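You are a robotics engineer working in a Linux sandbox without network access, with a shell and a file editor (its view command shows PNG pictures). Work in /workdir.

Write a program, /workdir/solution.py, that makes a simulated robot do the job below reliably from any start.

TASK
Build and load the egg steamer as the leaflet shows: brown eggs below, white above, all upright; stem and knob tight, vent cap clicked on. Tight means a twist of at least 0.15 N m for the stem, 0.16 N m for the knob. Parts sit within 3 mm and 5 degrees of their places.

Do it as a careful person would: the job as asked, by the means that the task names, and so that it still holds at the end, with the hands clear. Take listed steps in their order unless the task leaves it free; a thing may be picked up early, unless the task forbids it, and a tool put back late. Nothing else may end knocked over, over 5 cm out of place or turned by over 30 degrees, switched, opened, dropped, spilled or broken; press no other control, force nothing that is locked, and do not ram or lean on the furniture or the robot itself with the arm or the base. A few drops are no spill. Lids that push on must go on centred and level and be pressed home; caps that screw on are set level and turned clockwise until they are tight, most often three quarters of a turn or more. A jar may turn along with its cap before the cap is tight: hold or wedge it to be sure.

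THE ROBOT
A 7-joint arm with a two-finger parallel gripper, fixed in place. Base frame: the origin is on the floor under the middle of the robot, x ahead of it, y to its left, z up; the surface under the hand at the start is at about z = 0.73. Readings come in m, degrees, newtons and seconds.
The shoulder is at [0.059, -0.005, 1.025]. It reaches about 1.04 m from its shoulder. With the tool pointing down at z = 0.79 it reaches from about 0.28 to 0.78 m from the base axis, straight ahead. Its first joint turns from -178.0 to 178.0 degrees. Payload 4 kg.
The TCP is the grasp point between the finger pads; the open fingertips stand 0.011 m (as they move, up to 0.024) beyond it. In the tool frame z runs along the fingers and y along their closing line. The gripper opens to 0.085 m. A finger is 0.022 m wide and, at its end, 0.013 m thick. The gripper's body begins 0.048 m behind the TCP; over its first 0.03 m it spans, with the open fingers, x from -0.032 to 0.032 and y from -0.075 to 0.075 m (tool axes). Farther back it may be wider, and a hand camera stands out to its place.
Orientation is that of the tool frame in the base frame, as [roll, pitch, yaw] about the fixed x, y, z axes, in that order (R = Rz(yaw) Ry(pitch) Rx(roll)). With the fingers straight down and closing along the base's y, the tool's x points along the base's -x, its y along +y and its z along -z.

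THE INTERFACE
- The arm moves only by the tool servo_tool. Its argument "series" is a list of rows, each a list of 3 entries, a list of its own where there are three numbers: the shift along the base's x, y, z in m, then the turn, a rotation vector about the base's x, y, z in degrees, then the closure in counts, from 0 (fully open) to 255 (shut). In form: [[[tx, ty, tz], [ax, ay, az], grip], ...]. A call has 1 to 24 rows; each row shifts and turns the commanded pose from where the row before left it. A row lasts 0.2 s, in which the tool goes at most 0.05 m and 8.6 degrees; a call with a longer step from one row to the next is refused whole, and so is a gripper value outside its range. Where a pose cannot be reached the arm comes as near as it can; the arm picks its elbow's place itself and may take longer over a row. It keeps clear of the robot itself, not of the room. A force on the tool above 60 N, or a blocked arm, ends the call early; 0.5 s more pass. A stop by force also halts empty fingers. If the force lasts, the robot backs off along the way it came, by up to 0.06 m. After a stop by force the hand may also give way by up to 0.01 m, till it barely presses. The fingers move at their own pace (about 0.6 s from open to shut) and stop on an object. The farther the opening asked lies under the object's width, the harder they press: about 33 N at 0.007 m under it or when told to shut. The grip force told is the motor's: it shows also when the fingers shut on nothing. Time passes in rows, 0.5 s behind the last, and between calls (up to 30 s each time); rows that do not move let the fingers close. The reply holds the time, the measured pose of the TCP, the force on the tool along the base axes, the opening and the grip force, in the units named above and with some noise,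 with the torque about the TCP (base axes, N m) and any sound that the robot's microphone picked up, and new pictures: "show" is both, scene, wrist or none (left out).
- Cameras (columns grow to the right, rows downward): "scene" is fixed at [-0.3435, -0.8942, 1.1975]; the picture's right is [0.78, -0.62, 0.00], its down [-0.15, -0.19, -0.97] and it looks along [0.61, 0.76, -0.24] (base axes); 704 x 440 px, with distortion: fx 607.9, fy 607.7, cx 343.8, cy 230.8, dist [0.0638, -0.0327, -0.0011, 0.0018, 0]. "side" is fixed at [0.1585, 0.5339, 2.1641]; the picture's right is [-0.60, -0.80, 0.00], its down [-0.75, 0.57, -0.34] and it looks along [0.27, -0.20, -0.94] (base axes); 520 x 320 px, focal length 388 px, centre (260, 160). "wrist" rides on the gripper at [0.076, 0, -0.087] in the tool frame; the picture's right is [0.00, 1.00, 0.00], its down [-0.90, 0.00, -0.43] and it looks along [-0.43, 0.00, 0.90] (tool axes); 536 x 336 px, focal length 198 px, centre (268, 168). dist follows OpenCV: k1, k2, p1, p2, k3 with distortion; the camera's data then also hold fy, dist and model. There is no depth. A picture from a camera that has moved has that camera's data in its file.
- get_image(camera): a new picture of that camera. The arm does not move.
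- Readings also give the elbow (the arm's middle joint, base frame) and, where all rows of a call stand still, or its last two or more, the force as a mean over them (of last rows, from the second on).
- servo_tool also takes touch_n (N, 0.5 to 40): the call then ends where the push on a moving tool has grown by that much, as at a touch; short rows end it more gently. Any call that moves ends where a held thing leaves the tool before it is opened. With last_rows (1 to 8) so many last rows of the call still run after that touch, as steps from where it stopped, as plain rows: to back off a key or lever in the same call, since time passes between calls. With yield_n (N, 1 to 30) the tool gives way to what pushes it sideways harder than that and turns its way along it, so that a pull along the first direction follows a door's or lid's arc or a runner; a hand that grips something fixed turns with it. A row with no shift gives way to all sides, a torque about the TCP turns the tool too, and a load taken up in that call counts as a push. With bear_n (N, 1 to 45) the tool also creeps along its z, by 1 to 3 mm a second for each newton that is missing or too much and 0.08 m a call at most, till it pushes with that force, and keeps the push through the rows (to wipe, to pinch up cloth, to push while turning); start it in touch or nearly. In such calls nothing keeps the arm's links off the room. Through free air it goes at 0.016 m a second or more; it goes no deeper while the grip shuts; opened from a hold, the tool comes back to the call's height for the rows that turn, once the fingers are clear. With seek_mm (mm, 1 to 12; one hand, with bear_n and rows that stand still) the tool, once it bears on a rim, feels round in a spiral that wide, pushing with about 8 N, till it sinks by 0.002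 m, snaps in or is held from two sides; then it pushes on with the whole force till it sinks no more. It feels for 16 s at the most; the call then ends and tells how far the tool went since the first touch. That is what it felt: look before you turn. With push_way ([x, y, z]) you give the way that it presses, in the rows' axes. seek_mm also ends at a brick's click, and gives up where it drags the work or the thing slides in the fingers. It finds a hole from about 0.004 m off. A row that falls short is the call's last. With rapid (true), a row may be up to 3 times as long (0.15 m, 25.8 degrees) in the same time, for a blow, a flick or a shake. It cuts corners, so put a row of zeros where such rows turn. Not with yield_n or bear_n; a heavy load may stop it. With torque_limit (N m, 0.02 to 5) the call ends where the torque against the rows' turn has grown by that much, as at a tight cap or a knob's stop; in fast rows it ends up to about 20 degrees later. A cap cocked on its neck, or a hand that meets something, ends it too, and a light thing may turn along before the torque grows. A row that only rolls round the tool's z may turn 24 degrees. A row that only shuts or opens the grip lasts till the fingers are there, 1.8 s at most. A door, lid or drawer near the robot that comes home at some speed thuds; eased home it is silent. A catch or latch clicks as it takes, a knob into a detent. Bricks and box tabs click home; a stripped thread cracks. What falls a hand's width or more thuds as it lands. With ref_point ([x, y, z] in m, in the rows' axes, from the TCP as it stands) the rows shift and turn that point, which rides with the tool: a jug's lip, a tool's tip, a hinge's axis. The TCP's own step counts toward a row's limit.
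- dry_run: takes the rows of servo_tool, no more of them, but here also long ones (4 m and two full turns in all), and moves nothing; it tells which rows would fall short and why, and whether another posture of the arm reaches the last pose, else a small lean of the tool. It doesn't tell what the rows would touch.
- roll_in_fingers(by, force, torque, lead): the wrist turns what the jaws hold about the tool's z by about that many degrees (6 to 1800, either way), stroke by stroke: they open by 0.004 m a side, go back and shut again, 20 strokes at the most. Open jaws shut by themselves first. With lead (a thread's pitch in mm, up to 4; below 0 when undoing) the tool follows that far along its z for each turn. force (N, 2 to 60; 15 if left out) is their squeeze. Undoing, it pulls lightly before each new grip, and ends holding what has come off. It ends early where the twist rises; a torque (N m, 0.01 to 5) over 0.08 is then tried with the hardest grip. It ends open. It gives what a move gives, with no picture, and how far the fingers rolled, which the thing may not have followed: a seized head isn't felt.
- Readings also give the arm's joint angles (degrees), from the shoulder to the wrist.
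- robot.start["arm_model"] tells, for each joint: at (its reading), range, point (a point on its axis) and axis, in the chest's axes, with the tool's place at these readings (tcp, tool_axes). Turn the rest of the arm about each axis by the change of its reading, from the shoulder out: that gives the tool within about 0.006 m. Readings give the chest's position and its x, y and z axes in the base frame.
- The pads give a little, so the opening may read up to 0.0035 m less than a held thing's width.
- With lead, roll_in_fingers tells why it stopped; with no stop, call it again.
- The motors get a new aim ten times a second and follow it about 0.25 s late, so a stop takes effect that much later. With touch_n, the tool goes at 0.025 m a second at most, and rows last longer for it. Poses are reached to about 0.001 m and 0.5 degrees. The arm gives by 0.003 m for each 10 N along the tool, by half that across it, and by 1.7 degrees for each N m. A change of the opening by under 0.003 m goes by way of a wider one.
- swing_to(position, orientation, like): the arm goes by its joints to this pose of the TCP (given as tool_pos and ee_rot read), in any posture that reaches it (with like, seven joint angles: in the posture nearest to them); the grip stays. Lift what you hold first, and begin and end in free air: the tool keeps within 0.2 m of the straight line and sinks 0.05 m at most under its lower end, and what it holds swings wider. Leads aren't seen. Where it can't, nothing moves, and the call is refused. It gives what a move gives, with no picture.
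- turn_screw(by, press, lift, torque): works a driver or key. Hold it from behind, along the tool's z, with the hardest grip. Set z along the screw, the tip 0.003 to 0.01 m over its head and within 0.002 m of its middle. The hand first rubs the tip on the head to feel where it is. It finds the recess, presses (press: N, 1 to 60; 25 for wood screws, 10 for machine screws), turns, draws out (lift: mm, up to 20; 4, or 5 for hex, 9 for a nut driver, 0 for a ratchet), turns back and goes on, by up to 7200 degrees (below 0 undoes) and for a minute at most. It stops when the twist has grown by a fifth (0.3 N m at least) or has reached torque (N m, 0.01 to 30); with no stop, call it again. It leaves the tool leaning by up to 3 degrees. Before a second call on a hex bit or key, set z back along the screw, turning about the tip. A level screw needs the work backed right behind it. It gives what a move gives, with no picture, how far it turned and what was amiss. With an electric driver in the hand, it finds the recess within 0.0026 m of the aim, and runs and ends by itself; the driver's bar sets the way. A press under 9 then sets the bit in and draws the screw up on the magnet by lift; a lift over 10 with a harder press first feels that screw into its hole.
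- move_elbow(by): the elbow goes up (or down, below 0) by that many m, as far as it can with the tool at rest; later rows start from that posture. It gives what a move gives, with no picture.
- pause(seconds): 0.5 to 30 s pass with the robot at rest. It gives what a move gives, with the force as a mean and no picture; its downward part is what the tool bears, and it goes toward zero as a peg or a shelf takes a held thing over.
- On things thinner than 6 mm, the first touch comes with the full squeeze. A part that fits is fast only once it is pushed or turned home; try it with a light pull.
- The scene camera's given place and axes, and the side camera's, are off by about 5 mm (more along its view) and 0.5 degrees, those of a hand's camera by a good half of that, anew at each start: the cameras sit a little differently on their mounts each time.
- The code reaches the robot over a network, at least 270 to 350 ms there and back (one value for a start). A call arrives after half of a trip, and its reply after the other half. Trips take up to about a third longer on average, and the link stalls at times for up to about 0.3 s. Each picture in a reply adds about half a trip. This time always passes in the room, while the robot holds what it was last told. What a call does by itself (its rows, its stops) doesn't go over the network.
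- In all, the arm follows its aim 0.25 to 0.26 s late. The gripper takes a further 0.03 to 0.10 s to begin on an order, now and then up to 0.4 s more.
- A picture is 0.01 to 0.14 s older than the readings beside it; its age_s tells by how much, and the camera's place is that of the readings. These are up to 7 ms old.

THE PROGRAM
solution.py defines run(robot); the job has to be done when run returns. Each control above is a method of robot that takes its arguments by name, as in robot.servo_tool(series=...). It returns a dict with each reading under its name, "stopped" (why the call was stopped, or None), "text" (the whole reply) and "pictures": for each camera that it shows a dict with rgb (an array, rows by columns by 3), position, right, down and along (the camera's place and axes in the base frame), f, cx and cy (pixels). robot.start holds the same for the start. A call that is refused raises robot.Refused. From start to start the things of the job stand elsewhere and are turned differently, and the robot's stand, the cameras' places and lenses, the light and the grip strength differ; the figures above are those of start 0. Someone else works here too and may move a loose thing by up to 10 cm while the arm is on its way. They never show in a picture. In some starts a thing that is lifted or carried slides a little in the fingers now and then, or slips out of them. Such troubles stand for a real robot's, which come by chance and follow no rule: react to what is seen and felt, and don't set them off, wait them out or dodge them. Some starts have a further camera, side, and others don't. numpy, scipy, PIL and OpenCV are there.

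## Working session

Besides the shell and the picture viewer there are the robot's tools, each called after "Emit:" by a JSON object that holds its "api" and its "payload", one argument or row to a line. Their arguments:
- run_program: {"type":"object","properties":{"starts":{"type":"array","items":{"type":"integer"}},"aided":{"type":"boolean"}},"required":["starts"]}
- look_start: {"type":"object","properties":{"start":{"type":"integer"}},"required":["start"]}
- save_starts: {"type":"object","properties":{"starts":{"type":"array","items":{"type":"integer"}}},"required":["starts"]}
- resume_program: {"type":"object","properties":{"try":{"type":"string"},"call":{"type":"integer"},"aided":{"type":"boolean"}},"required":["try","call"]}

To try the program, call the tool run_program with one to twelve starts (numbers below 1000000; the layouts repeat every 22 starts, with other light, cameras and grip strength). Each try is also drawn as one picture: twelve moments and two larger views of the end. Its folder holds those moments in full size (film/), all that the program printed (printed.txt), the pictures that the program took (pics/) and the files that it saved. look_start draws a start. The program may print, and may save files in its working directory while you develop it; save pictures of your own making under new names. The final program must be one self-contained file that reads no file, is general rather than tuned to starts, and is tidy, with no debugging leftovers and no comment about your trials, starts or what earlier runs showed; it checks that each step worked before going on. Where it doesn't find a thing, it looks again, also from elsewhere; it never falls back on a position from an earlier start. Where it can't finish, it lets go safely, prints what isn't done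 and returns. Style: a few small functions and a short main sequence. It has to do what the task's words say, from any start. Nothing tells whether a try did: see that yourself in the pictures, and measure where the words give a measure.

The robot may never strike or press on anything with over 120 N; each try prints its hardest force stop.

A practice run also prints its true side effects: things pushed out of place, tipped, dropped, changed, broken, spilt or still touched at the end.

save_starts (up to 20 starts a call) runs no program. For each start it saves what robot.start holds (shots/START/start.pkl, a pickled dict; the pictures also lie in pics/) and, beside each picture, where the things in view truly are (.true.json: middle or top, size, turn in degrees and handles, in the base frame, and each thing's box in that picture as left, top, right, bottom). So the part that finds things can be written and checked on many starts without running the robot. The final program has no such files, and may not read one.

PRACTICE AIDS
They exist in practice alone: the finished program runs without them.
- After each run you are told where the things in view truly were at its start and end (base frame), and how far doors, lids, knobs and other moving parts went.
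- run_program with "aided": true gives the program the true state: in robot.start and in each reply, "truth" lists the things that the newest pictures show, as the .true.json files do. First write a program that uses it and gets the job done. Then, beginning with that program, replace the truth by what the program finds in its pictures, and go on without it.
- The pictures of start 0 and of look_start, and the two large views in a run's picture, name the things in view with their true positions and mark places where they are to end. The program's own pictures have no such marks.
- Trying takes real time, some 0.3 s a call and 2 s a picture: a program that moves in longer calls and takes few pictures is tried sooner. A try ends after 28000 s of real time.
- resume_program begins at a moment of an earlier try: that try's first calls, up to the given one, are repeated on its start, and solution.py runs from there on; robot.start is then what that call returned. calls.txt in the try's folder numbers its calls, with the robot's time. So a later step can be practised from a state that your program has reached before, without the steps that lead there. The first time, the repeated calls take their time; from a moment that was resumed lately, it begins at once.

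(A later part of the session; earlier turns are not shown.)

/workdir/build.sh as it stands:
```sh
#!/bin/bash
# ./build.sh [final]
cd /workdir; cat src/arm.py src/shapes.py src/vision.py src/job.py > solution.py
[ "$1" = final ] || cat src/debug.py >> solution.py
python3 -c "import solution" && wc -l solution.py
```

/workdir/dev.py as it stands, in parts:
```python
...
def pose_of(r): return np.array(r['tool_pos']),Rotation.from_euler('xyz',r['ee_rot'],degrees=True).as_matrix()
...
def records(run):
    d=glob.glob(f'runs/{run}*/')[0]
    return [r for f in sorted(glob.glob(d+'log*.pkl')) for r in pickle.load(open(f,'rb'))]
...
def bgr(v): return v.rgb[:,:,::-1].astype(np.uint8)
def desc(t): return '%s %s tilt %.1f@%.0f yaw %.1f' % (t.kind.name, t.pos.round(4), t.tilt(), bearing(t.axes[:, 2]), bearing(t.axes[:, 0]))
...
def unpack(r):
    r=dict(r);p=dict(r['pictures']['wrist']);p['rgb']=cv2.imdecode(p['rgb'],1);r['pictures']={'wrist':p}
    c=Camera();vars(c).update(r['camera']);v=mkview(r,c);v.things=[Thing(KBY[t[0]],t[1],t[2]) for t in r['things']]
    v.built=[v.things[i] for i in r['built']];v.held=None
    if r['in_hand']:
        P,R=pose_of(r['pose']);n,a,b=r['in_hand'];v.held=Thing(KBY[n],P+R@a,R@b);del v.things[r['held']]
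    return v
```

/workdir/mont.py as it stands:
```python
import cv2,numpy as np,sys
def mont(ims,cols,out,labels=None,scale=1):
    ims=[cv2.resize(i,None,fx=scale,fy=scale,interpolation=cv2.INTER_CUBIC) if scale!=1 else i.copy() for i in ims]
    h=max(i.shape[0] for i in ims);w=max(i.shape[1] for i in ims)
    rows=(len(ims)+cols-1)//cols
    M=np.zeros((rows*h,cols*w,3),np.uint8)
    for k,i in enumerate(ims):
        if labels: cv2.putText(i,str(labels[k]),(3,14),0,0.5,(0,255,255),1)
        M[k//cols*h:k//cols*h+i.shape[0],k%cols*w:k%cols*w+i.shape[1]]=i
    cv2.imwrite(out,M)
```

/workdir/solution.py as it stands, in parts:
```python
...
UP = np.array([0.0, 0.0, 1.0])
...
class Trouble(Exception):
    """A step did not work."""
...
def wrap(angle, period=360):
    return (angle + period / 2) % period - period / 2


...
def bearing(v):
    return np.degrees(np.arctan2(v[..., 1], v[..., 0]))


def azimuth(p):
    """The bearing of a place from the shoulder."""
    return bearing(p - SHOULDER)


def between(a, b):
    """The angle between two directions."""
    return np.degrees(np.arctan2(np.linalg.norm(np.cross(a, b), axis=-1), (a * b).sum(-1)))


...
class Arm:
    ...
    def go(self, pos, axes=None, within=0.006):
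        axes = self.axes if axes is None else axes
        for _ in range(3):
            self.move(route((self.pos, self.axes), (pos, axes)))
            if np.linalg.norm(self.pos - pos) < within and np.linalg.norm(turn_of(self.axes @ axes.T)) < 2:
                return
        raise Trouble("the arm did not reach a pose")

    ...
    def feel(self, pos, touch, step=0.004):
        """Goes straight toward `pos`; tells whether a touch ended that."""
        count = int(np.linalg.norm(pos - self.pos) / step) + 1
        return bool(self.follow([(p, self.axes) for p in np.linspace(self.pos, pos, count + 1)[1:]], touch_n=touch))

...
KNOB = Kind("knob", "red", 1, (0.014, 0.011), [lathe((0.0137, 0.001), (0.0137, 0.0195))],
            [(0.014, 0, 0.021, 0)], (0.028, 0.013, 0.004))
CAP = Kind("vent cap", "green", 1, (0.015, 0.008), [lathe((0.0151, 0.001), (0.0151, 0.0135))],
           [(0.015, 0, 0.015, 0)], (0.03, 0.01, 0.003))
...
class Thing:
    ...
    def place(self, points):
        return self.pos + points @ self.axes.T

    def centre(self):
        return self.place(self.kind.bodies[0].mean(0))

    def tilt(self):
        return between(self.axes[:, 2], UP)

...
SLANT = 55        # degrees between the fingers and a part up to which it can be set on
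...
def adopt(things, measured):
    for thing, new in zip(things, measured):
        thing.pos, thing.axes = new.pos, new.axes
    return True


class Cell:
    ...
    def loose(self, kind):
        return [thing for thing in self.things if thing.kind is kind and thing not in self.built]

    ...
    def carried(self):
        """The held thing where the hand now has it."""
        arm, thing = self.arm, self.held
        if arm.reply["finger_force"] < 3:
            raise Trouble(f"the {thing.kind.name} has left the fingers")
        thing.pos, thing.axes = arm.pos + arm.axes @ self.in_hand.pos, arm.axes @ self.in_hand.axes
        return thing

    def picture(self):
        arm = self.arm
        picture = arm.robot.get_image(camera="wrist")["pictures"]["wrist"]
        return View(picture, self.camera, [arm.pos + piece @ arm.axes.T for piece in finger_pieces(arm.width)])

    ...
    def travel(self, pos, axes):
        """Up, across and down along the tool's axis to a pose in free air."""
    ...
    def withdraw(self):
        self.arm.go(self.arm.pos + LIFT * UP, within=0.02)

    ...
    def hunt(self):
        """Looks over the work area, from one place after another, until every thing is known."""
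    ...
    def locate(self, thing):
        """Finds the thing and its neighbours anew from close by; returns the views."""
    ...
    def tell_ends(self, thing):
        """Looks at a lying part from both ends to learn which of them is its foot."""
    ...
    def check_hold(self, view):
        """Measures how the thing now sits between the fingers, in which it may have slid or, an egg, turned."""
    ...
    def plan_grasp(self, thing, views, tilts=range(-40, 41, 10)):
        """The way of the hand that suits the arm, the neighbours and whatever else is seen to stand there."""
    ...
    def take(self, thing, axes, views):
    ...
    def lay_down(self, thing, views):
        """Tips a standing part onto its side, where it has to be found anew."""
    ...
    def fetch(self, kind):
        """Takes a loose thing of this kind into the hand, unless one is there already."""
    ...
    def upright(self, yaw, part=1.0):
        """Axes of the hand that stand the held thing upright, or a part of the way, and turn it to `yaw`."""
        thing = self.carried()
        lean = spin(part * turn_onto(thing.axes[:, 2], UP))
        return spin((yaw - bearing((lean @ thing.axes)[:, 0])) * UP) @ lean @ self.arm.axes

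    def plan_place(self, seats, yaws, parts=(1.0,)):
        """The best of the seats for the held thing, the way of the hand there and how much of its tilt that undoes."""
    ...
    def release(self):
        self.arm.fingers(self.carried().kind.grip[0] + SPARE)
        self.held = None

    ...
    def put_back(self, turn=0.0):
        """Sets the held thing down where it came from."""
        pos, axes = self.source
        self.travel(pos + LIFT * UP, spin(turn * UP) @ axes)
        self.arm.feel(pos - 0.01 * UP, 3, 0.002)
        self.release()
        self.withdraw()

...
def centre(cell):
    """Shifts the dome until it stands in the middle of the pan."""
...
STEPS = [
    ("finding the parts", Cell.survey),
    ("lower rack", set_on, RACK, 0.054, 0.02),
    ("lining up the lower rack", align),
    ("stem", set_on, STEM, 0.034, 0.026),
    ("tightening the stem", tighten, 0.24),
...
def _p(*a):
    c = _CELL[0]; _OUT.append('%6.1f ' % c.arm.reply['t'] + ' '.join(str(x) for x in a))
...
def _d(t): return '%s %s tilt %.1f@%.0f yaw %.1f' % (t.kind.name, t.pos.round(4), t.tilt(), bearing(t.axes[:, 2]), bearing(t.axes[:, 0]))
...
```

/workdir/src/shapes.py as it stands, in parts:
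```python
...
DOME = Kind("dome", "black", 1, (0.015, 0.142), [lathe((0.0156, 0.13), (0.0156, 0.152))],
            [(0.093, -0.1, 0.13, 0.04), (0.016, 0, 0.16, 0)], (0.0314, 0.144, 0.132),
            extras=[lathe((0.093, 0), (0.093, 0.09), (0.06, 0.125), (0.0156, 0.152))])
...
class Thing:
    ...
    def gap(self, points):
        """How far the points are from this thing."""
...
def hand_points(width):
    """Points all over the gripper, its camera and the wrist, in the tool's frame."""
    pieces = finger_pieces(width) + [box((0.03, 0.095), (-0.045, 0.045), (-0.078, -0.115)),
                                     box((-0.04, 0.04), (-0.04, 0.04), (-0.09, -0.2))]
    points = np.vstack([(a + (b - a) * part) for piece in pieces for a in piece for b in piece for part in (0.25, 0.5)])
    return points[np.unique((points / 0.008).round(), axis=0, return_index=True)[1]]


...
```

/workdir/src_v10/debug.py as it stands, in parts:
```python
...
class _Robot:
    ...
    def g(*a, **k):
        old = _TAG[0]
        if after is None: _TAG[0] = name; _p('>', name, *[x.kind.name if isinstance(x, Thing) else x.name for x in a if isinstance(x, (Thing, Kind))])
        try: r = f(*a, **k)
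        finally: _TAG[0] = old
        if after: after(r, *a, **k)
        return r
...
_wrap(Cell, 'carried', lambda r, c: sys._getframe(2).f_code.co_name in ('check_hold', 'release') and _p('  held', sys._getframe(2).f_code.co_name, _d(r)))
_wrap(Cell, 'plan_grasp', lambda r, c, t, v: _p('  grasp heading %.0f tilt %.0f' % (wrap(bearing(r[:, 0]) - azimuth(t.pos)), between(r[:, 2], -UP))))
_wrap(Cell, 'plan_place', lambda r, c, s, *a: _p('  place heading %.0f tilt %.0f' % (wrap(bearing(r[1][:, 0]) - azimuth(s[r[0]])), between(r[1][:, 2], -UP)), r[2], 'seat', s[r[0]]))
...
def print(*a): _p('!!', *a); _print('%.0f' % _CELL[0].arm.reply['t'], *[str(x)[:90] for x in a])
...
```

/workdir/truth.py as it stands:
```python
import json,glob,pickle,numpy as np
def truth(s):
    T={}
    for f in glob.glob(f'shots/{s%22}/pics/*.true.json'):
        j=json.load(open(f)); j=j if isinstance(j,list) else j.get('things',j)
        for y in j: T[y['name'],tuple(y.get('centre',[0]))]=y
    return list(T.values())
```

```bash
cd /workdir && cat > t52.py <<'EOF'
from dev import *
R=records('037_start150')
ims=[cv2.resize(bgr(unpack(R[i])),None,fx=1.4,fy=1.4) for i in (108,110,115,119,120)]
v=unpack(R[110])
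for t in v.things: print(desc(t))
for t in R[110]['truth']: print(t['name'],t['centre'],t.get('size'),t['yaw'])
dome=[t for t in v.things if t.kind is DOME][0]
for i,z in((110,.76),(115,.769)):
    P,A=pose_of(R[i]['pose']);P=P.copy();P[2]=z
    H=P+hand_points(.044)@A.T;g=dome.gap(H);print(i,g.min(),hand_points(.044)[g.argmin()],H[g.argmin()])
cv2.imwrite('v/a.png',np.vstack([np.hstack(ims[:2]),np.hstack(ims[2:4])]))
EOF
python3 t52.py;  sed 's/ q \[[^]]*\]//' runs/037_start150/trace.txt | awk '/=== step 8/,/=== step 9/' | grep -E 'grasp|reach|Setback|pic'
```

```text
rack [0.4869 0.1302 0.7503] tilt 0.0@0 yaw -91.2
rack [0.4868 0.1296 0.8173] tilt 0.0@0 yaw -87.8
pan [0.4874 0.13   0.7301] tilt 0.0@0 yaw 89.8
dome [ 0.6079 -0.1181  0.73  ] tilt 0.0@0 yaw 2.7
stem [0.4874 0.13   0.7722] tilt 0.0@0 yaw -0.3
knob [ 0.5614 -0.2494  0.7297] tilt 0.0@0 yaw 0.7
brown egg [0.525  0.1679 0.7669] tilt 1.2@140 yaw 56.6
brown egg [0.5244 0.0916 0.7667] tilt 2.3@44 yaw -14.3
brown egg [0.4482 0.092  0.767 ] tilt 1.5@16 yaw 17.5
brown egg [0.4486 0.1684 0.7666] tilt 2.8@27 yaw -90.4
white egg [0.5002 0.3717 0.764 ] tilt 2.2@-84 yaw 0.6
white egg [0.5023 0.3086 0.7639] tilt 2.0@-29 yaw -1.6
white egg [0.4977 0.4346 0.7639] tilt 1.3@147 yaw -1.2
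white egg [0.3972 0.5803 0.7563] tilt 1.4@-111 yaw 3.0
vent cap [ 0.4717 -0.1422  0.7304] tilt 0.0@0 yaw -0.2
steamer pan [0.488, 0.13, 0.757] [0.244, 0.196, 0.054] -90.0
egg rack [0.487, 0.13, 0.828] [0.168, 0.168, 0.022] -178.0
egg rack [0.487, 0.13, 0.761] [0.168, 0.168, 0.022] 180.0
large egg [0.449, 0.092, 0.768] [0.043, 0.043, 0.056] -89.0
large egg [0.449, 0.169, 0.768] [0.043, 0.043, 0.056] -74.0
large egg [0.525, 0.168, 0.768] [0.043, 0.043, 0.056] -112.0
large egg [0.525, 0.092, 0.768] [0.043, 0.043, 0.056] -6.0
large egg [0.398, 0.58, 0.758] [0.043, 0.043, 0.056] 105.0
large egg [0.498, 0.435, 0.765] [0.043, 0.043, 0.056] -88.0
large egg [0.5, 0.372, 0.765] [0.043, 0.043, 0.056] -88.0
large egg [0.503, 0.309, 0.765] [0.043, 0.043, 0.056] -88.0
steamer dome [0.608, -0.118, 0.81] [0.184, 0.181, 0.16] -89.0
stem [0.488, 0.13, 0.811] [0.022, 0.022, 0.078] 90.0
knob [0.562, -0.249, 0.74] [0.028, 0.028, 0.021] -10.0
vent cap [0.472, -0.142, 0.737] [0.03, 0.03, 0.015] -37.0
1072.5    pic 106 locate
1076.5    pic 107 locate
1084.6    pic 108 locate
1089.1    pic 109 locate
1089.1   grasp heading -84 tilt 0
1089.1 > reach knob
1099.7    pic 110 reach
1110.0 !! Setback: the hand met something at the knob
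1123.3    pic 111 locate
1127.3    pic 112 locate
1132.4    pic 113 locate
1136.8    pic 114 locate
1136.8   grasp heading -124 tilt 20
1136.8 > reach knob
1150.2    pic 115 reach
1154.8 !! Setback: the hand met something at the knob
1170.0    pic 116 locate
1174.0    pic 117 locate
1179.2    pic 118 locate
1183.7    pic 119 locate
1183.7   grasp heading -44 tilt 10
1183.7 > reach knob
1192.8    pic 120 reach
1210.2    pic 121 set_on
1227.5    pic 122 inspect
1232.0    pic 123 inspect
1239.4    pic 124 inspect
1243.9    pic 125 inspectTraceback (most recent call last):
  File "/workdir/t52.py", line 6, in <module>
    for t in R[110]['truth']: print(t['name'],t['centre'],t.get('size'),t['yaw'])
                                                                        ~^^^^^^^
KeyError: 'yaw'
```

View /workdir/v/a.png

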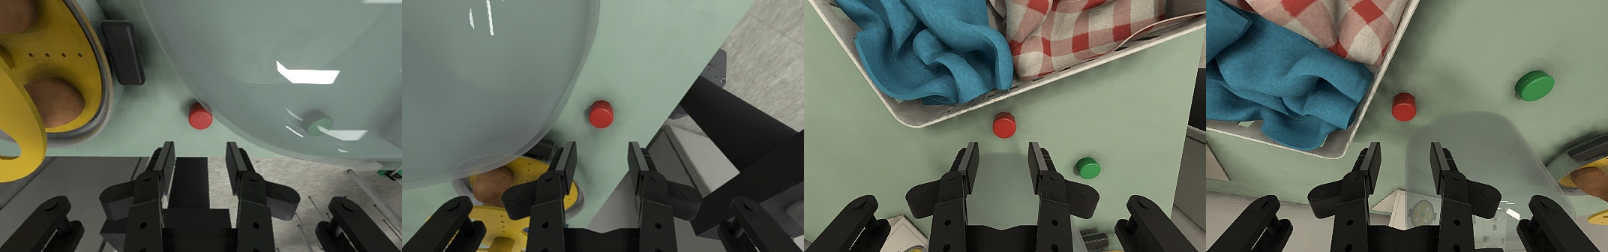

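```bash
cd /workdir && sed -i "s/,t\['yaw'\])/,t.get('yaw'))/" t52.py && python3 t52.py | tail -6
```

```text
stem [0.488, 0.13, 0.811] [0.022, 0.022, 0.078] 90.0
knob [0.562, -0.249, 0.74] [0.028, 0.028, 0.021] -10.0
vent cap [0.472, -0.142, 0.737] [0.03, 0.03, 0.015] -37.0
blue dishcloth [0.586, -0.369, 0.753] None None
110 0.014916950276173346 [-0.032  0.    -0.057] [ 0.5729 -0.2202  0.8169]
115 0.018327902318302322 [-0.011   0.0285  0.022 ] [ 0.5573 -0.2173  0.7524]
```

View /workdir/v/a.png

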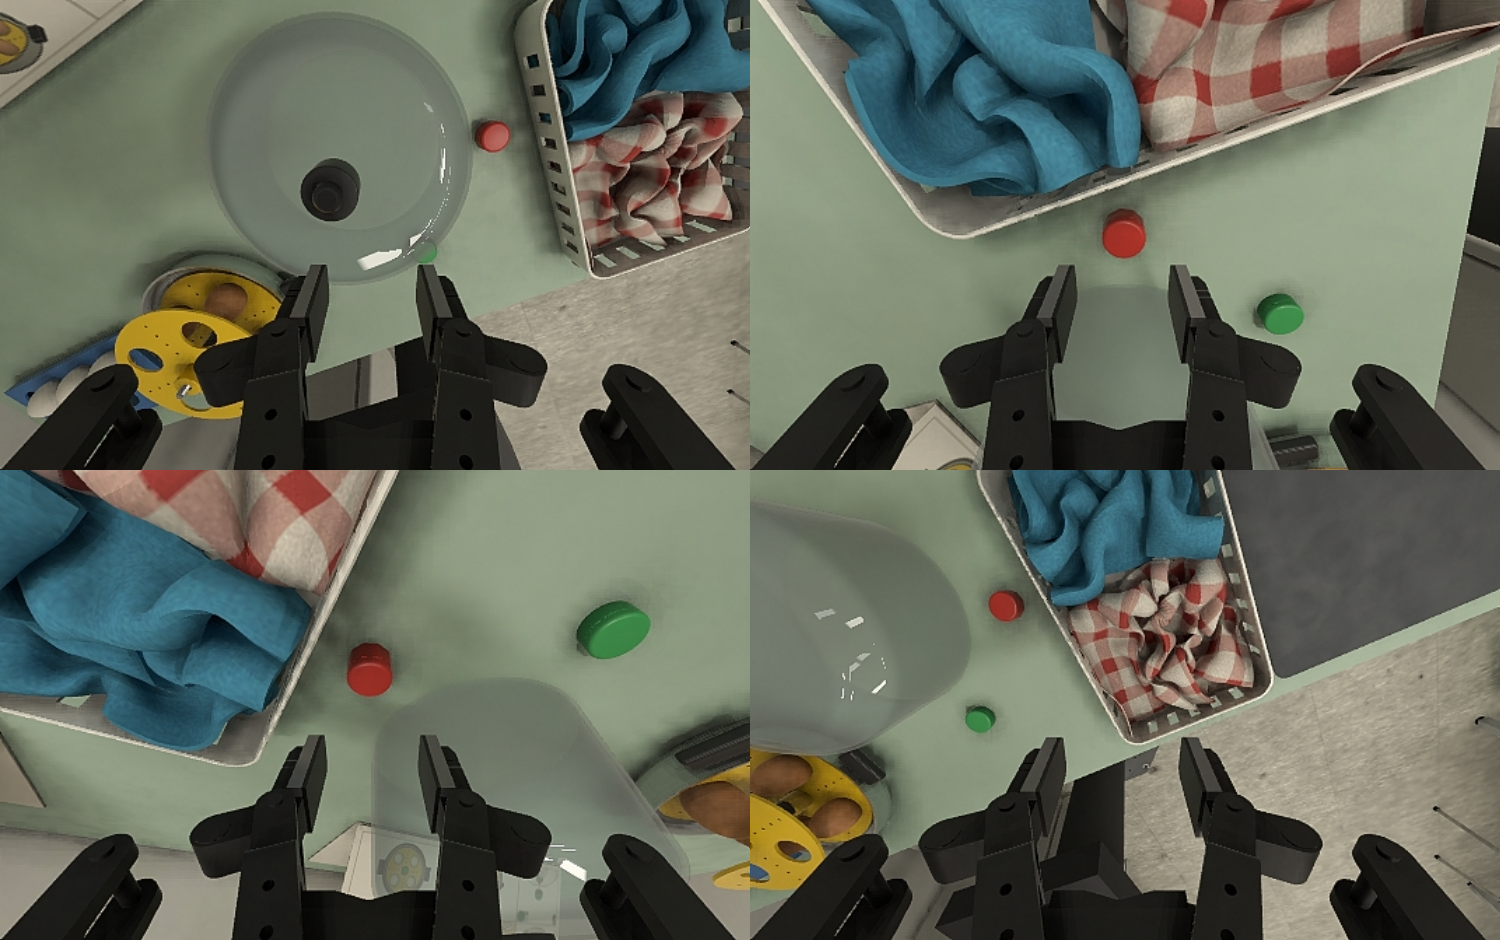

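```bash
cd /workdir && cat > src/faults.py <<'EOF'


def _stand(cell):
    arm, thing = cell.arm, cell.carried()
    spot = np.append(cell.source[0][:2], cell.camera.table)
    spot[:2] = (cell.source[0] + cell.source[1] @ cell.in_hand.place(thing.kind.grip[1] * UP))[:2]
    _, axes, _ = cell.plan_place([spot], np.arange(0.0, 360.0, 15.0))
    cell.travel(spot + 0.05 * UP - axes @ cell.in_hand.pos, axes)
    cell.check_hold(cell.picture())
    axes = cell.upright(bearing(cell.carried().axes[:, 0]))
    arm.go(spot + 0.012 * UP - axes @ cell.in_hand.pos, axes)
    arm.feel(arm.pos - 0.025 * UP, 3, 0.0015)
    _p('  stood', _d(cell.carried()))
    cell.release()
    thing.axes, thing.pos = np.eye(3), spot
    cell.withdraw()
def _lay(cell, kind):
    if not cell.loose(kind): cell.hunt()
    thing = cell.loose(kind)[0]
    cell.lay_down(thing, cell.locate(thing))
def _head(cell, kind):
    if not cell.loose(kind): cell.hunt()
    thing = cell.loose(kind)[0]
    views = cell.locate(thing)
    if thing.tilt() < 45:
        cell.lay_down(thing, views); raise Trouble('fault: not lying')
    views += cell.tell_ends(thing)
    adopt([thing], [Thing(kind, 2 * thing.centre() - thing.pos, thing.axes * [1, -1, -1])])
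    cell.take(thing, cell.plan_grasp(thing, views), views)
    if between(cell.arm.axes[:, 2], -cell.carried().axes[:, 2]) > SLANT:
        cell.put_back(-90 * np.sign(wrap(bearing(cell.arm.axes[:, 0]) - azimuth(cell.arm.pos)))); raise Trouble('fault: turned')
    _stand(cell)
def _right(cell, kind):
    cell.fetch(kind); _stand(cell); cell.locate(cell.loose(kind)[0])
_F = [("f", _lay, CAP), ("f", _head, CAP), ("f", _lay, KNOB), ("f", _head, KNOB)]
EOF
./build.sh && cat src/faults.py >> solution.py && cat >> solution.py <<'EOF'
STEPS[1:] = _F + [("r", _right, CAP), ("r", _right, KNOB)]
_ALL = list(STEPS)
EOF
python3 -c "import solution"
```

```text
1318 solution.py
```

Emit:
{"api": "run_program", "payload": {
  "starts": [0,1,5],
  "aided": true
}}

```text
start 0: the program ran to its end; ended at 106 s after 52 calls; force stops 0; side effects: none; picture: runs/038_start0/film.png
truly, at the start (base frame, m): steamer pan middle [0.513, 0.086, 0.757], turned -91.0 degrees; egg rack middle [0.704, 0.484, 0.741], turned 83.0 degrees; egg rack middle [0.723, 0.237, 0.741], turned -92.0 degrees; large egg middle [0.471, 0.464, 0.765], turned -90.0 degrees; large egg middle [0.471, 0.401, 0.765], turned -90.0 degrees; large egg middle [0.471, 0.338, 0.765], turned -90.0 degrees; large egg middle [0.471, 0.275, 0.765], turned -90.0 degrees; large egg middle [0.493, 0.522, 0.758], turned -179.0 degrees; large egg middle [0.535, 0.401, 0.765], turned -90.0 degrees; large egg middle [0.409, 0.496, 0.758], turned 82.0 degrees; large egg middle [0.535, 0.275, 0.765], turned -90.0 degrees; steamer dome middle [0.693, -0.197, 0.81], turned -113.0 degrees; stem middle [0.446, -0.108, 0.769], turned -54.0 degrees; knob middle [0.652, 0.037, 0.74], turned -69.0 degrees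; vent cap middle [0.527, -0.177, 0.737], turned 175.0 degrees; egg holder middle [0.503, 0.37, 0.74], turned -90.0 degrees
truly, at the end (base frame, m): steamer pan middle [0.513, 0.086, 0.757], turned -91.0 degrees; egg rack middle [0.704, 0.484, 0.741], turned 83.0 degrees; egg rack middle [0.723, 0.237, 0.741], turned -92.0 degrees; large egg middle [0.471, 0.464, 0.765], turned -90.0 degrees; large egg middle [0.471, 0.401, 0.765], turned -90.0 degrees; large egg middle [0.471, 0.338, 0.765], turned -90.0 degrees; large egg middle [0.471, 0.275, 0.765], turned -90.0 degrees; large egg middle [0.493, 0.522, 0.758], turned -179.0 degrees; large egg middle [0.535, 0.401, 0.765], turned -90.0 degrees; large egg middle [0.409, 0.496, 0.758], turned 82.0 degrees; large egg middle [0.535, 0.275, 0.765], turned -90.0 degrees; steamer dome middle [0.693, -0.197, 0.81], turned -113.0 degrees; stem middle [0.446, -0.108, 0.769], turned -54.0 degrees; knob middle [0.652, 0.037, 0.74], turned -69.0 degrees; vent cap middle [0.527, -0.177, 0.737], turned 175.0 degrees; red checked towel middle [0.511, -0.424, 0.75]
"solution.py", line 1218, in attempt
    return step(cell, *details)
  File "solution.py", line 1338, in _lay
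    cell.lay_down(thing, cell.locate(thing))
    ~~~~~~~~~~~~~^^^^^^^^^^^^^^^^^^^^^^^^^^^
  File "solution.py", line 889, in lay_down
    first, second = (self.plan_grasp(thing, views, [tilt]) for tilt in (40, -40))
    ^^^^^^^^^^^^^
  File "solution.py", line 889, in <genexpr>
    first, second = (self.plan_grasp(thing, views, [tilt]) for tilt in (40, -40))
                     ~~~~~~~~~~~~~~~^^^^^^^^^^^^^^^^^^^^^^
  File "solution.py", line 1277, in g
    if after: after(r, *a, **k)
              ~~~~~^^^^^^^^^^^^
TypeError: <lambda>() takes 4 positional arguments but 5 were given

wall 140

start 1: the program ran to its end; ended at 106 s after 50 calls; force stops 0; side effects: none; picture: runs/038_start1/film.png
truly, at the start (base frame, m): steamer pan middle [0.563, 0.116, 0.757], turned -94.0 degrees; egg rack middle [0.816, 0.478, 0.741], turned -30.0 degrees; egg rack middle [0.786, 0.233, 0.741], turned -92.0 degrees; large egg middle [0.471, 0.588, 0.758], turned -90.0 degrees; large egg middle [0.46, 0.45, 0.758], turned -179.0 degrees; large egg middle [0.548, 0.385, 0.765], turned -96.0 degrees; large egg middle [0.541, 0.322, 0.765], turned -96.0 degrees; large egg middle [0.539, 0.606, 0.758], turned 113.0 degrees; large egg middle [0.641, 0.582, 0.758], turned 0.0 degrees; large egg middle [0.611, 0.378, 0.765], turned -96.0 degrees; large egg middle [0.444, 0.53, 0.751], turned 79.0 degrees; steamer dome middle [0.71, -0.146, 0.81], turned -7.0 degrees; stem middle [0.738, 0.008, 0.769], turned -150.0 degrees; knob middle [0.524, -0.058, 0.74], turned -152.0 degrees; vent cap middle [0.555, -0.133, 0.737], turned -52.0 degrees
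truly, at the end (base frame, m): steamer pan middle [0.563, 0.116, 0.757], turned -94.0 degrees; egg rack middle [0.816, 0.478, 0.741], turned -30.0 degrees; egg rack middle [0.786, 0.233, 0.741], turned -92.0 degrees; large egg middle [0.471, 0.588, 0.758], turned -90.0 degrees; large egg middle [0.46, 0.45, 0.758], turned -179.0 degrees; large egg middle [0.548, 0.385, 0.765], turned -96.0 degrees; large egg middle [0.541, 0.322, 0.765], turned -96.0 degrees; large egg middle [0.539, 0.606, 0.758], turned 113.0 degrees; large egg middle [0.641, 0.582, 0.758], turned 0.0 degrees; large egg middle [0.611, 0.378, 0.765], turned -96.0 degrees; large egg middle [0.444, 0.53, 0.751], turned 79.0 degrees; steamer dome middle [0.71, -0.146, 0.81], turned -7.0 degrees; stem middle [0.738, 0.008, 0.769], turned -150.0 degrees; knob middle [0.524, -0.058, 0.74], turned -152.0 degrees; vent cap middle [0.555, -0.133, 0.737], turned -52.0 degrees; red checked towel middle [0.561, -0.374, 0.75]
"solution.py", line 1218, in attempt
    return step(cell, *details)
  File "solution.py", line 1338, in _lay
    cell.lay_down(thing, cell.locate(thing))
    ~~~~~~~~~~~~~^^^^^^^^^^^^^^^^^^^^^^^^^^^
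  File "solution.py", line 889, in lay_down
    first, second = (self.plan_grasp(thing, views, [tilt]) for tilt in (40, -40))
    ^^^^^^^^^^^^^
  File "solution.py", line 889, in <genexpr>
    first, second = (self.plan_grasp(thing, views, [tilt]) for tilt in (40, -40))
                     ~~~~~~~~~~~~~~~^^^^^^^^^^^^^^^^^^^^^^
  File "solution.py", line 1277, in g
    if after: after(r, *a, **k)
              ~~~~~^^^^^^^^^^^^
TypeError: <lambda>() takes 4 positional arguments but 5 were given

wall 137

start 5: the program ran to its end; ended at 106 s after 52 calls; force stops 0; side effects: none; picture: runs/038_start5/film.png
truly, at the start (base frame, m): steamer pan middle [0.431, 0.089, 0.757], turned -91.0 degrees; egg rack middle [0.622, 0.424, 0.741], turned 68.0 degrees; egg rack middle [0.652, 0.203, 0.741], turned -91.0 degrees; large egg middle [0.386, 0.456, 0.765], turned -87.0 degrees; large egg middle [0.39, 0.393, 0.765], turned -87.0 degrees; large egg middle [0.393, 0.33, 0.765], turned -87.0 degrees; large egg middle [0.31, 0.302, 0.758], turned -137.0 degrees; large egg middle [0.45, 0.459, 0.765], turned -87.0 degrees; large egg middle [0.453, 0.396, 0.765], turned -87.0 degrees; large egg middle [0.449, 0.53, 0.758], turned -2.0 degrees; large egg middle [0.46, 0.27, 0.765], turned -87.0 degrees; steamer dome middle [0.583, -0.168, 0.81], turned 90.0 degrees; stem middle [0.367, -0.258, 0.769], turned 80.0 degrees; knob middle [0.372, -0.14, 0.74], turned -3.0 degrees; vent cap middle [0.504, -0.296, 0.737], turned 31.0 degrees; egg holder middle [0.423, 0.363, 0.74], turned -87.0 degrees
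truly, at the end (base frame, m): steamer pan middle [0.431, 0.089, 0.757], turned -91.0 degrees; egg rack middle [0.622, 0.424, 0.741], turned 68.0 degrees; egg rack middle [0.652, 0.203, 0.741], turned -91.0 degrees; large egg middle [0.386, 0.456, 0.765], turned -87.0 degrees; large egg middle [0.39, 0.393, 0.765], turned -87.0 degrees; large egg middle [0.393, 0.33, 0.765], turned -87.0 degrees; large egg middle [0.31, 0.302, 0.758], turned -137.0 degrees; large egg middle [0.45, 0.459, 0.765], turned -87.0 degrees; large egg middle [0.453, 0.396, 0.765], turned -87.0 degrees; large egg middle [0.449, 0.53, 0.758], turned -2.0 degrees; large egg middle [0.46, 0.27, 0.765], turned -87.0 degrees; steamer dome middle [0.583, -0.168, 0.81], turned 90.0 degrees; stem middle [0.367, -0.258, 0.769], turned 80.0 degrees; knob middle [0.372, -0.14, 0.74], turned -3.0 degrees; vent cap middle [0.504, -0.296, 0.737], turned 31.0 degrees; red checked towel middle [0.411, -0.424, 0.75]
"solution.py", line 1218, in attempt
    return step(cell, *details)
  File "solution.py", line 1338, in _lay
    cell.lay_down(thing, cell.locate(thing))
    ~~~~~~~~~~~~~^^^^^^^^^^^^^^^^^^^^^^^^^^^
  File "solution.py", line 889, in lay_down
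    first, second = (self.plan_grasp(thing, views, [tilt]) for tilt in (40, -40))
    ^^^^^^^^^^^^^
  File "solution.py", line 889, in <genexpr>
    first, second = (self.plan_grasp(thing, views, [tilt]) for tilt in (40, -40))
                     ~~~~~~~~~~~~~~~^^^^^^^^^^^^^^^^^^^^^^
  File "solution.py", line 1277, in g
    if after: after(r, *a, **k)
              ~~~~~^^^^^^^^^^^^
TypeError: <lambda>() takes 4 positional arguments but 5 were given

wall 140
```

```bash
cd /workdir && sed -i "s/lambda r, c, t, v: _p('  grasp/lambda r, c, t, *v: _p('  grasp/" src/debug.py && cat > mkfault.sh <<'EOF'
./build.sh && cat src/faults.py >> solution.py && echo "$1
_ALL = list(STEPS)" >> solution.py && python3 -c "import solution"
EOF
bash mkfault.sh 'STEPS[1:] = _F + [("r", _right, CAP), ("r", _right, KNOB)]'
```

```text
1318 solution.py
```

Emit:
{"api": "run_program", "payload": {
  "starts": [0,1,5],
  "aided": true
}}

```text
start 0: the program ran to its end; ended at 686 s after 337 calls; force stops 0; side effects: none; picture: runs/039_start0/film.png
truly, at the start (base frame, m): steamer pan middle [0.513, 0.086, 0.757], turned -91.0 degrees; egg rack middle [0.704, 0.484, 0.741], turned 83.0 degrees; egg rack middle [0.723, 0.237, 0.741], turned -92.0 degrees; large egg middle [0.471, 0.464, 0.765], turned -90.0 degrees; large egg middle [0.471, 0.401, 0.765], turned -90.0 degrees; large egg middle [0.471, 0.338, 0.765], turned -90.0 degrees; large egg middle [0.471, 0.275, 0.765], turned -90.0 degrees; large egg middle [0.493, 0.522, 0.758], turned -179.0 degrees; large egg middle [0.535, 0.401, 0.765], turned -90.0 degrees; large egg middle [0.409, 0.496, 0.758], turned 82.0 degrees; large egg middle [0.535, 0.275, 0.765], turned -90.0 degrees; steamer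 dome middle [0.693, -0.197, 0.81], turned -113.0 degrees; stem middle [0.446, -0.108, 0.769], turned -54.0 degrees; knob middle [0.652, 0.037, 0.74], turned -69.0 degrees; vent cap middle [0.527, -0.177, 0.737], turned 175.0 degrees; egg holder middle [0.503, 0.37, 0.74], turned -90.0 degrees
truly, at the end (base frame, m): steamer pan middle [0.513, 0.086, 0.757], turned -91.0 degrees; egg rack middle [0.704, 0.484, 0.741], turned 83.0 degrees; egg rack middle [0.723, 0.237, 0.741], turned -92.0 degrees; large egg middle [0.471, 0.464, 0.765], turned -90.0 degrees; large egg middle [0.471, 0.401, 0.765], turned -90.0 degrees; large egg middle [0.471, 0.338, 0.765], turned -90.0 degrees; large egg middle [0.471, 0.275, 0.765], turned -90.0 degrees; large egg middle [0.493, 0.522, 0.758], turned -179.0 degrees; large egg middle [0.535, 0.401, 0.765], turned -90.0 degrees; large egg middle [0.409, 0.496, 0.758], turned 82.0 degrees; large egg middle [0.535, 0.275, 0.765], turned -90.0 degrees; steamer dome middle [0.693, -0.197, 0.81], turned -113.0 degrees; stem middle [0.446, -0.108, 0.769], turned -54.0 degrees; knob middle [0.652, 0.037, 0.74], turned -69.0 degrees; vent cap middle [0.518, -0.094, 0.745], turned -176.0 degrees; red checked towel middle [0.511, -0.424, 0.75]
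245 Setback: fault: not lying
338 Setback: the vent cap has left the fingers
414 Setback: fault: not lying
482 Setback: the fingers did not get the vent cap
546 Setback: fault: not lying
628 Setback: there is no room to set the vent cap down
663 Setback: it found no way there; nothing moved
663 Not done: f, f, f, r, r
wall 795

start 1: the program ran to its end; ended at 617 s after 292 calls; force stops 0; side effects: none; picture: runs/039_start1/film.png
truly, at the start (base frame, m): steamer pan middle [0.563, 0.116, 0.757], turned -94.0 degrees; egg rack middle [0.816, 0.478, 0.741], turned -30.0 degrees; egg rack middle [0.786, 0.233, 0.741], turned -92.0 degrees; large egg middle [0.471, 0.588, 0.758], turned -90.0 degrees; large egg middle [0.46, 0.45, 0.758], turned -179.0 degrees; large egg middle [0.548, 0.385, 0.765], turned -96.0 degrees; large egg middle [0.541, 0.322, 0.765], turned -96.0 degrees; large egg middle [0.539, 0.606, 0.758], turned 113.0 degrees; large egg middle [0.641, 0.582, 0.758], turned 0.0 degrees; large egg middle [0.611, 0.378, 0.765], turned -96.0 degrees; large egg middle [0.444, 0.53, 0.751], turned 79.0 degrees; steamer dome middle [0.71, -0.146, 0.81], turned -7.0 degrees; stem middle [0.738, 0.008, 0.769], turned -150.0 degrees; knob middle [0.524, -0.058, 0.74], turned -152.0 degrees; vent cap middle [0.555, -0.133, 0.737], turned -52.0 degrees
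truly, at the end (base frame, m): steamer pan middle [0.563, 0.116, 0.757], turned -94.0 degrees; egg rack middle [0.816, 0.478, 0.741], turned -30.0 degrees; egg rack middle [0.786, 0.233, 0.741], turned -92.0 degrees; large egg middle [0.471, 0.588, 0.758], turned -90.0 degrees; large egg middle [0.46, 0.45, 0.758], turned -179.0 degrees; large egg middle [0.548, 0.385, 0.765], turned -96.0 degrees; large egg middle [0.541, 0.322, 0.765], turned -96.0 degrees; large egg middle [0.539, 0.606, 0.758], turned 113.0 degrees; large egg middle [0.641, 0.582, 0.758], turned 0.0 degrees; large egg middle [0.611, 0.378, 0.765], turned -96.0 degrees; large egg middle [0.444, 0.53, 0.751], turned 79.0 degrees; steamer dome middle [0.708, -0.136, 0.81], turned -7.0 degrees; stem middle [0.738, 0.008, 0.769], turned -150.0 degrees; knob middle [0.524, -0.044, 0.74], turned 124.0 degrees; vent cap middle [0.562, -0.116, 0.745], turned -29.0 degrees; red checked towel middle [0.561, -0.374, 0.75]
486 Setback: the vent cap stood on its head
587 Setback: the arm did not reach a pose
590 Setback: there is no room to set the vent cap down
592 Setback: there is no room to set the vent cap down
592 Setback: there is no room to set the vent cap down
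592 Setback: there is no room to set the vent cap down
592 Setback: there is no room to set the vent cap down
592 Not done: r, r
wall 693

start 5: the program ran to its end; ended at 333 s after 163 calls; force stops 0; side effects: none; picture: runs/039_start5/film.png
truly, at the start (base frame, m): steamer pan middle [0.431, 0.089, 0.757], turned -91.0 degrees; egg rack middle [0.622, 0.424, 0.741], turned 68.0 degrees; egg rack middle [0.652, 0.203, 0.741], turned -91.0 degrees; large egg middle [0.386, 0.456, 0.765], turned -87.0 degrees; large egg middle [0.39, 0.393, 0.765], turned -87.0 degrees; large egg middle [0.393, 0.33, 0.765], turned -87.0 degrees; large egg middle [0.31, 0.302, 0.758], turned -137.0 degrees; large egg middle [0.45, 0.459, 0.765], turned -87.0 degrees; large egg middle [0.453, 0.396, 0.765], turned -87.0 degrees; large egg middle [0.449, 0.53, 0.758], turned -2.0 degrees; large egg middle [0.46, 0.27, 0.765], turned -87.0 degrees; steamer dome middle [0.583, -0.168, 0.81], turned 90.0 degrees; stem middle [0.367, -0.258, 0.769], turned 80.0 degrees; knob middle [0.372, -0.14, 0.74], turned -3.0 degrees; vent cap middle [0.504, -0.296, 0.737], turned 31.0 degrees; egg holder middle [0.423, 0.363, 0.74], turned -87.0 degrees
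truly, at the end (base frame, m): steamer pan middle [0.431, 0.089, 0.757], turned -91.0 degrees; egg rack middle [0.622, 0.424, 0.741], turned 68.0 degrees; egg rack middle [0.652, 0.203, 0.741], turned -91.0 degrees; large egg middle [0.386, 0.456, 0.765], turned -87.0 degrees; large egg middle [0.39, 0.393, 0.765], turned -87.0 degrees; large egg middle [0.393, 0.33, 0.765], turned -87.0 degrees; large egg middle [0.31, 0.302, 0.758], turned -137.0 degrees; large egg middle [0.45, 0.459, 0.765], turned -87.0 degrees; large egg middle [0.453, 0.396, 0.765], turned -87.0 degrees; large egg middle [0.449, 0.53, 0.758], turned -2.0 degrees; large egg middle [0.46, 0.27, 0.765], turned -87.0 degrees; steamer dome middle [0.583, -0.168, 0.81], turned 90.0 degrees; stem middle [0.367, -0.258, 0.769], turned 80.0 degrees; knob middle [0.372, -0.14, 0.74], turned -3.0 degrees; vent cap middle [0.505, -0.327, 0.737], turned 38.0 degrees; red checked towel middle [0.413, -0.433, 0.75]
114 Setback: the hand met something at the vent cap
145 Setback: the hand met something at the vent cap
177 Setback: the hand met something at the vent cap
229 Setback: the arm was stopped (stopped in row 3: the held thing left the tool; the commande
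268 Setback: the hand met something at the vent cap
298 Setback: the hand met something at the vent cap
329 Setback: the hand met something at the vent cap
329 Not done: f, f, f, f, r, r
wall 407
```

```bash
cd /workdir && sed 's/ q \[[^]]*\]//' runs/039_start0/trace.txt | awk '/=== step 1/,0' | grep -vE "^ *[0-9.]+ +(#[0-9]+ (st [0-9]+ +\[|swing)|pic)" | cut -c1-180 | head -90
```

```text
  95.7 === step 1 f after call 46
  95.7 > locate vent cap
 104.3   fit update 2v 1t q 0.87 vent cap [ 0.5281 -0.1768  0.7307] tilt 0.0@0 yaw 0.5 TRUE [0.527, -0.177, 0.737] yaw 175.0 tilt 0
 104.3   grasp heading 91 tilt 40
 104.3   grasp heading -89 tilt 40
 104.3 > reach vent cap
 116.5   fit confirm 1v 1t q 0.73 vent cap [ 0.5278 -0.1769  0.7303] tilt 0.0@0 yaw 0.5 TRUE [0.527, -0.177, 0.737] yaw 175.0 tilt 0
 116.5   fit confirm 3v 1t q 0.79 vent cap [ 0.5279 -0.1769  0.7306] tilt 0.0@0 yaw 1.2 TRUE [0.527, -0.177, 0.737] yaw 175.0 tilt 0
 116.5      #58 st 15 {'touch_n': 5} [0.5267, -0.1814, 0.7608] F [-0.3, -0.3, 0.3] Mz 0.0 w 0.0467 0.1 
 132.6 > put_back
 145.2      #71 st 24 {'touch_n': 3} [0.5266, -0.1814, 0.7714] F [-0.3, -0.2, 0.1] Mz 0.0 w 0.03 32.3 
 150.9      #72 st 12 {'touch_n': 3} [0.5259, -0.1807, 0.7563] F [0.2, 0.4, 0.9] Mz 0.0 w 0.03 32.3 ['stopped in row 10: TOUCH']
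 153.8   held release vent cap [ 0.5351 -0.1553  0.7448] tilt 79.9@-110 yaw 163.8
 156.4 === step 2 f after call 74
 156.4 > hunt
 187.8 > locate vent cap
 196.7   fit update 2v 1t q 0.67 vent cap [ 0.527  -0.1818  0.7307] tilt 0.0@0 yaw 2.0 TRUE [0.527, -0.181, 0.737] yaw -31.0 tilt 180
 196.7   grasp heading 91 tilt 40
 196.7   grasp heading -89 tilt 40
 196.7 > reach vent cap
 209.0   fit confirm 1v 1t q 0.56 vent cap [ 0.5271 -0.1815  0.7309] tilt 0.0@0 yaw 2.0 TRUE [0.527, -0.181, 0.737] yaw -31.0 tilt 180
 209.0   fit confirm 3v 1t q 0.62 vent cap [ 0.527  -0.1817  0.7312] tilt 0.0@0 yaw 2.5 TRUE [0.527, -0.181, 0.737] yaw -31.0 tilt 180
 209.0      #103 st 15 {'touch_n': 5} [0.5253, -0.1916, 0.7621] F [0.3, 0.8, -1.4] Mz -0.02 w 0.0465 0.0 
 221.1 > put_back
 233.4      #112 st 24 {'touch_n': 3} [0.5241, -0.1904, 0.7709] F [0.6, 0.6, -0.1] Mz 0.0 w 0.0288 31.4 
 239.0      #113 st 11 {'touch_n': 3} [0.5251, -0.1912, 0.7561] F [-0.4, -0.3, 0.4] Mz 0.03 w 0.0288 30.5 ['stopped in row 10: TOUCH']
 241.8   held release vent cap [ 0.5343 -0.1661  0.7443] tilt 80.0@-110 yaw 163.7
 244.6 !! Setback: fault: not lying
 244.6 > recover
 247.3 > hunt
 279.7 > locate vent cap
 289.2   fit update 2v 1t q 0.70 vent cap [ 0.5247 -0.1827  0.7453] tilt 90.0@69 yaw -21.2 TRUE [0.527, -0.175, 0.745] yaw 160.0 tilt 86
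 301.0   fit update 2v 1t q 0.73 vent cap [ 0.5248 -0.1829  0.7445] tilt 90.0@68 yaw -21.5 TRUE [0.527, -0.175, 0.745] yaw 160.0 tilt 86
 301.0   grasp heading -92 tilt 40
 301.0 > reach vent cap
 313.9   fit confirm 1v 1t q 0.72 vent cap [ 0.5307 -0.1674  0.7432] tilt 90.0@-111 yaw -21.4 TRUE [0.527, -0.175, 0.745] yaw 160.0 tilt 86
 313.9   fit confirm 5v 1t q 0.64 vent cap [ 0.53   -0.1692  0.7442] tilt 90.0@-111 yaw -21.0 TRUE [0.527, -0.175, 0.745] yaw 160.0 tilt 86
 313.9      #152 st 15 {'touch_n': 5} [0.5205, -0.1865, 0.757] F [0.0, 0.8, -0.1] Mz -0.04 w 0.0459 0.0 
 325.1   place heading 80 tilt 50 1.0 seat [ 0.5267 -0.1786  0.73  ]
 338.0 !! Setback: the vent cap has left the fingers
 338.0 > recover
 341.0 > locate vent cap
 355.8   fit update 2v 1t q 0.00 vent cap [ 0.5204 -0.189   0.7   ] tilt 89.9@-111 yaw -21.0 TRUE [0.545, -0.153, 0.737] yaw -9.0 tilt 0
 355.8   search vent cap ['vent cap [ 0.5452 -0.1537  0.7301] tilt 0.0@0 yaw 2.7']
 355.8 > locate vent cap
 365.5   fit update 2v 1t q 0.89 vent cap [ 0.5453 -0.1535  0.7301] tilt 0.0@0 yaw 1.7 TRUE [0.545, -0.153, 0.737] yaw -9.0 tilt 0
 365.5   grasp heading 78 tilt 40
 365.5   grasp heading -102 tilt 40
 365.5 > reach vent cap
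 375.8   fit confirm 1v 1t q 0.65 vent cap [ 0.5455 -0.1532  0.7298] tilt 0.0@0 yaw 1.7 TRUE [0.545, -0.153, 0.737] yaw -9.0 tilt 0
 375.8   fit confirm 3v 1t q 0.80 vent cap [ 0.5453 -0.1534  0.7299] tilt 0.0@0 yaw 1.1 TRUE [0.545, -0.153, 0.737] yaw -9.0 tilt 0
 375.8      #180 st 14 {'touch_n': 5} [0.5428, -0.1568, 0.7599] F [-0.1, 0.0, -0.2] Mz 0.02 w 0.046 0.0 
 389.8 > put_back
 402.3      #191 st 24 {'touch_n': 3} [0.5422, -0.1586, 0.7692] F [0.0, 0.2, 0.5] Mz 0.01 w 0.0299 32.8 
 407.9      #192 st 12 {'touch_n': 3} [0.5427, -0.1586, 0.7569] F [-0.4, 0.0, -0.1] Mz 0.05 w 0.0299 32.0 ['stopped in row 9: TOUCH']
 410.5   held release vent cap [ 0.5563 -0.1353  0.7448] tilt 79.8@-120 yaw 155.7
 413.7 !! Setback: fault: not lying
 413.7 > recover
 416.5 > hunt
 447.2 > locate vent cap
 456.3   fit update 2v 1t q 0.67 vent cap [ 0.5419 -0.1582  0.7312] tilt 0.0@0 yaw 0.7 TRUE [0.541, -0.158, 0.737] yaw 121.0 tilt 180
 456.3   grasp heading 78 tilt 40
 456.3   grasp heading -102 tilt 40
 456.3 > reach vent cap
 467.2   fit confirm 1v 1t q 0.52 vent cap [ 0.5419 -0.1576  0.7311] tilt 0.0@0 yaw 0.7 TRUE [0.541, -0.158, 0.737] yaw 121.0 tilt 180
 467.2   fit confirm 3v 1t q 0.64 vent cap [ 0.542  -0.158   0.7313] tilt 0.0@0 yaw 0.5 TRUE [0.541, -0.158, 0.737] yaw 121.0 tilt 180
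 467.2      #224 st 14 {'touch_n': 5} [0.5357, -0.1655, 0.764] F [0.4, 0.0, -1.4] Mz -0.02 w 0.0465 0.0 
 482.3 !! Setback: the fingers did not get the vent cap
 482.3 > recover
 484.9 > locate vent cap
 499.1   fit update 2v 1t q 0.00 vent cap [ 0.542  -0.158   0.7313] tilt 0.0@0 yaw 0.5 TRUE [0.516, -0.095, 0.737] yaw 121.0 tilt 180
 499.1   search vent cap ['vent cap [ 0.5167 -0.0956  0.7308] tilt 0.0@0 yaw -0.6']
 499.1   grasp heading -98 tilt 40
 499.1   grasp heading -78 tilt 40
 499.1 > reach vent cap
 511.4   fit confirm 1v 1t q 0.74 vent cap [ 0.5165 -0.0958  0.7304] tilt 0.0@0 yaw -0.6 TRUE [0.516, -0.095, 0.737] yaw 121.0 tilt 180
 511.4   fit confirm 3v 1t q 0.76 vent cap [ 0.5166 -0.0957  0.7309] tilt 0.0@0 yaw -0.5 TRUE [0.516, -0.095, 0.737] yaw 121.0 tilt 180
 511.4      #248 st 15 {'touch_n': 5} [0.5194, -0.0889, 0.7603] F [-0.2, 0.6, -0.3] Mz 0.0 w 0.0463 0.1 
 525.4 > put_back
 535.1      #259 st 24 {'touch_n': 3} [0.5168, -0.1037, 0.7709] F [0.8, -0.2, -0.4] Mz -0.02 w 0.03 31.8 
 540.8      #260 st 12 {'touch_n': 3} [0.5179, -0.103, 0.7558] F [-0.2, 0.2, 0.7] Mz 0.03 w 0.03 32.4 ['stopped in row 10: TOUCH']
 543.6   held release vent cap [ 0.518  -0.076   0.7445] tilt 79.8@-90 yaw 3.7
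 546.3 !! Setback: fault: not lying
 546.3 > recover
 548.8 > hunt
 578.8 > locate vent cap
 588.2   fit update 2v 1t q 0.71 vent cap [ 0.5207 -0.0799  0.7453] tilt 90.0@-89 yaw 0.6 TRUE [0.52, -0.087, 0.745] yaw -179.0 tilt 90
 599.4   fit update 2v 1t q 0.81 vent cap [ 0.5205 -0.0802  0.7447] tilt 90.0@-89 yaw 1.5 TRUE [0.52, -0.087, 0.745] yaw -179.0 tilt 90
 599.4   grasp heading -79 tilt 40
 599.4 > reach vent cap
```

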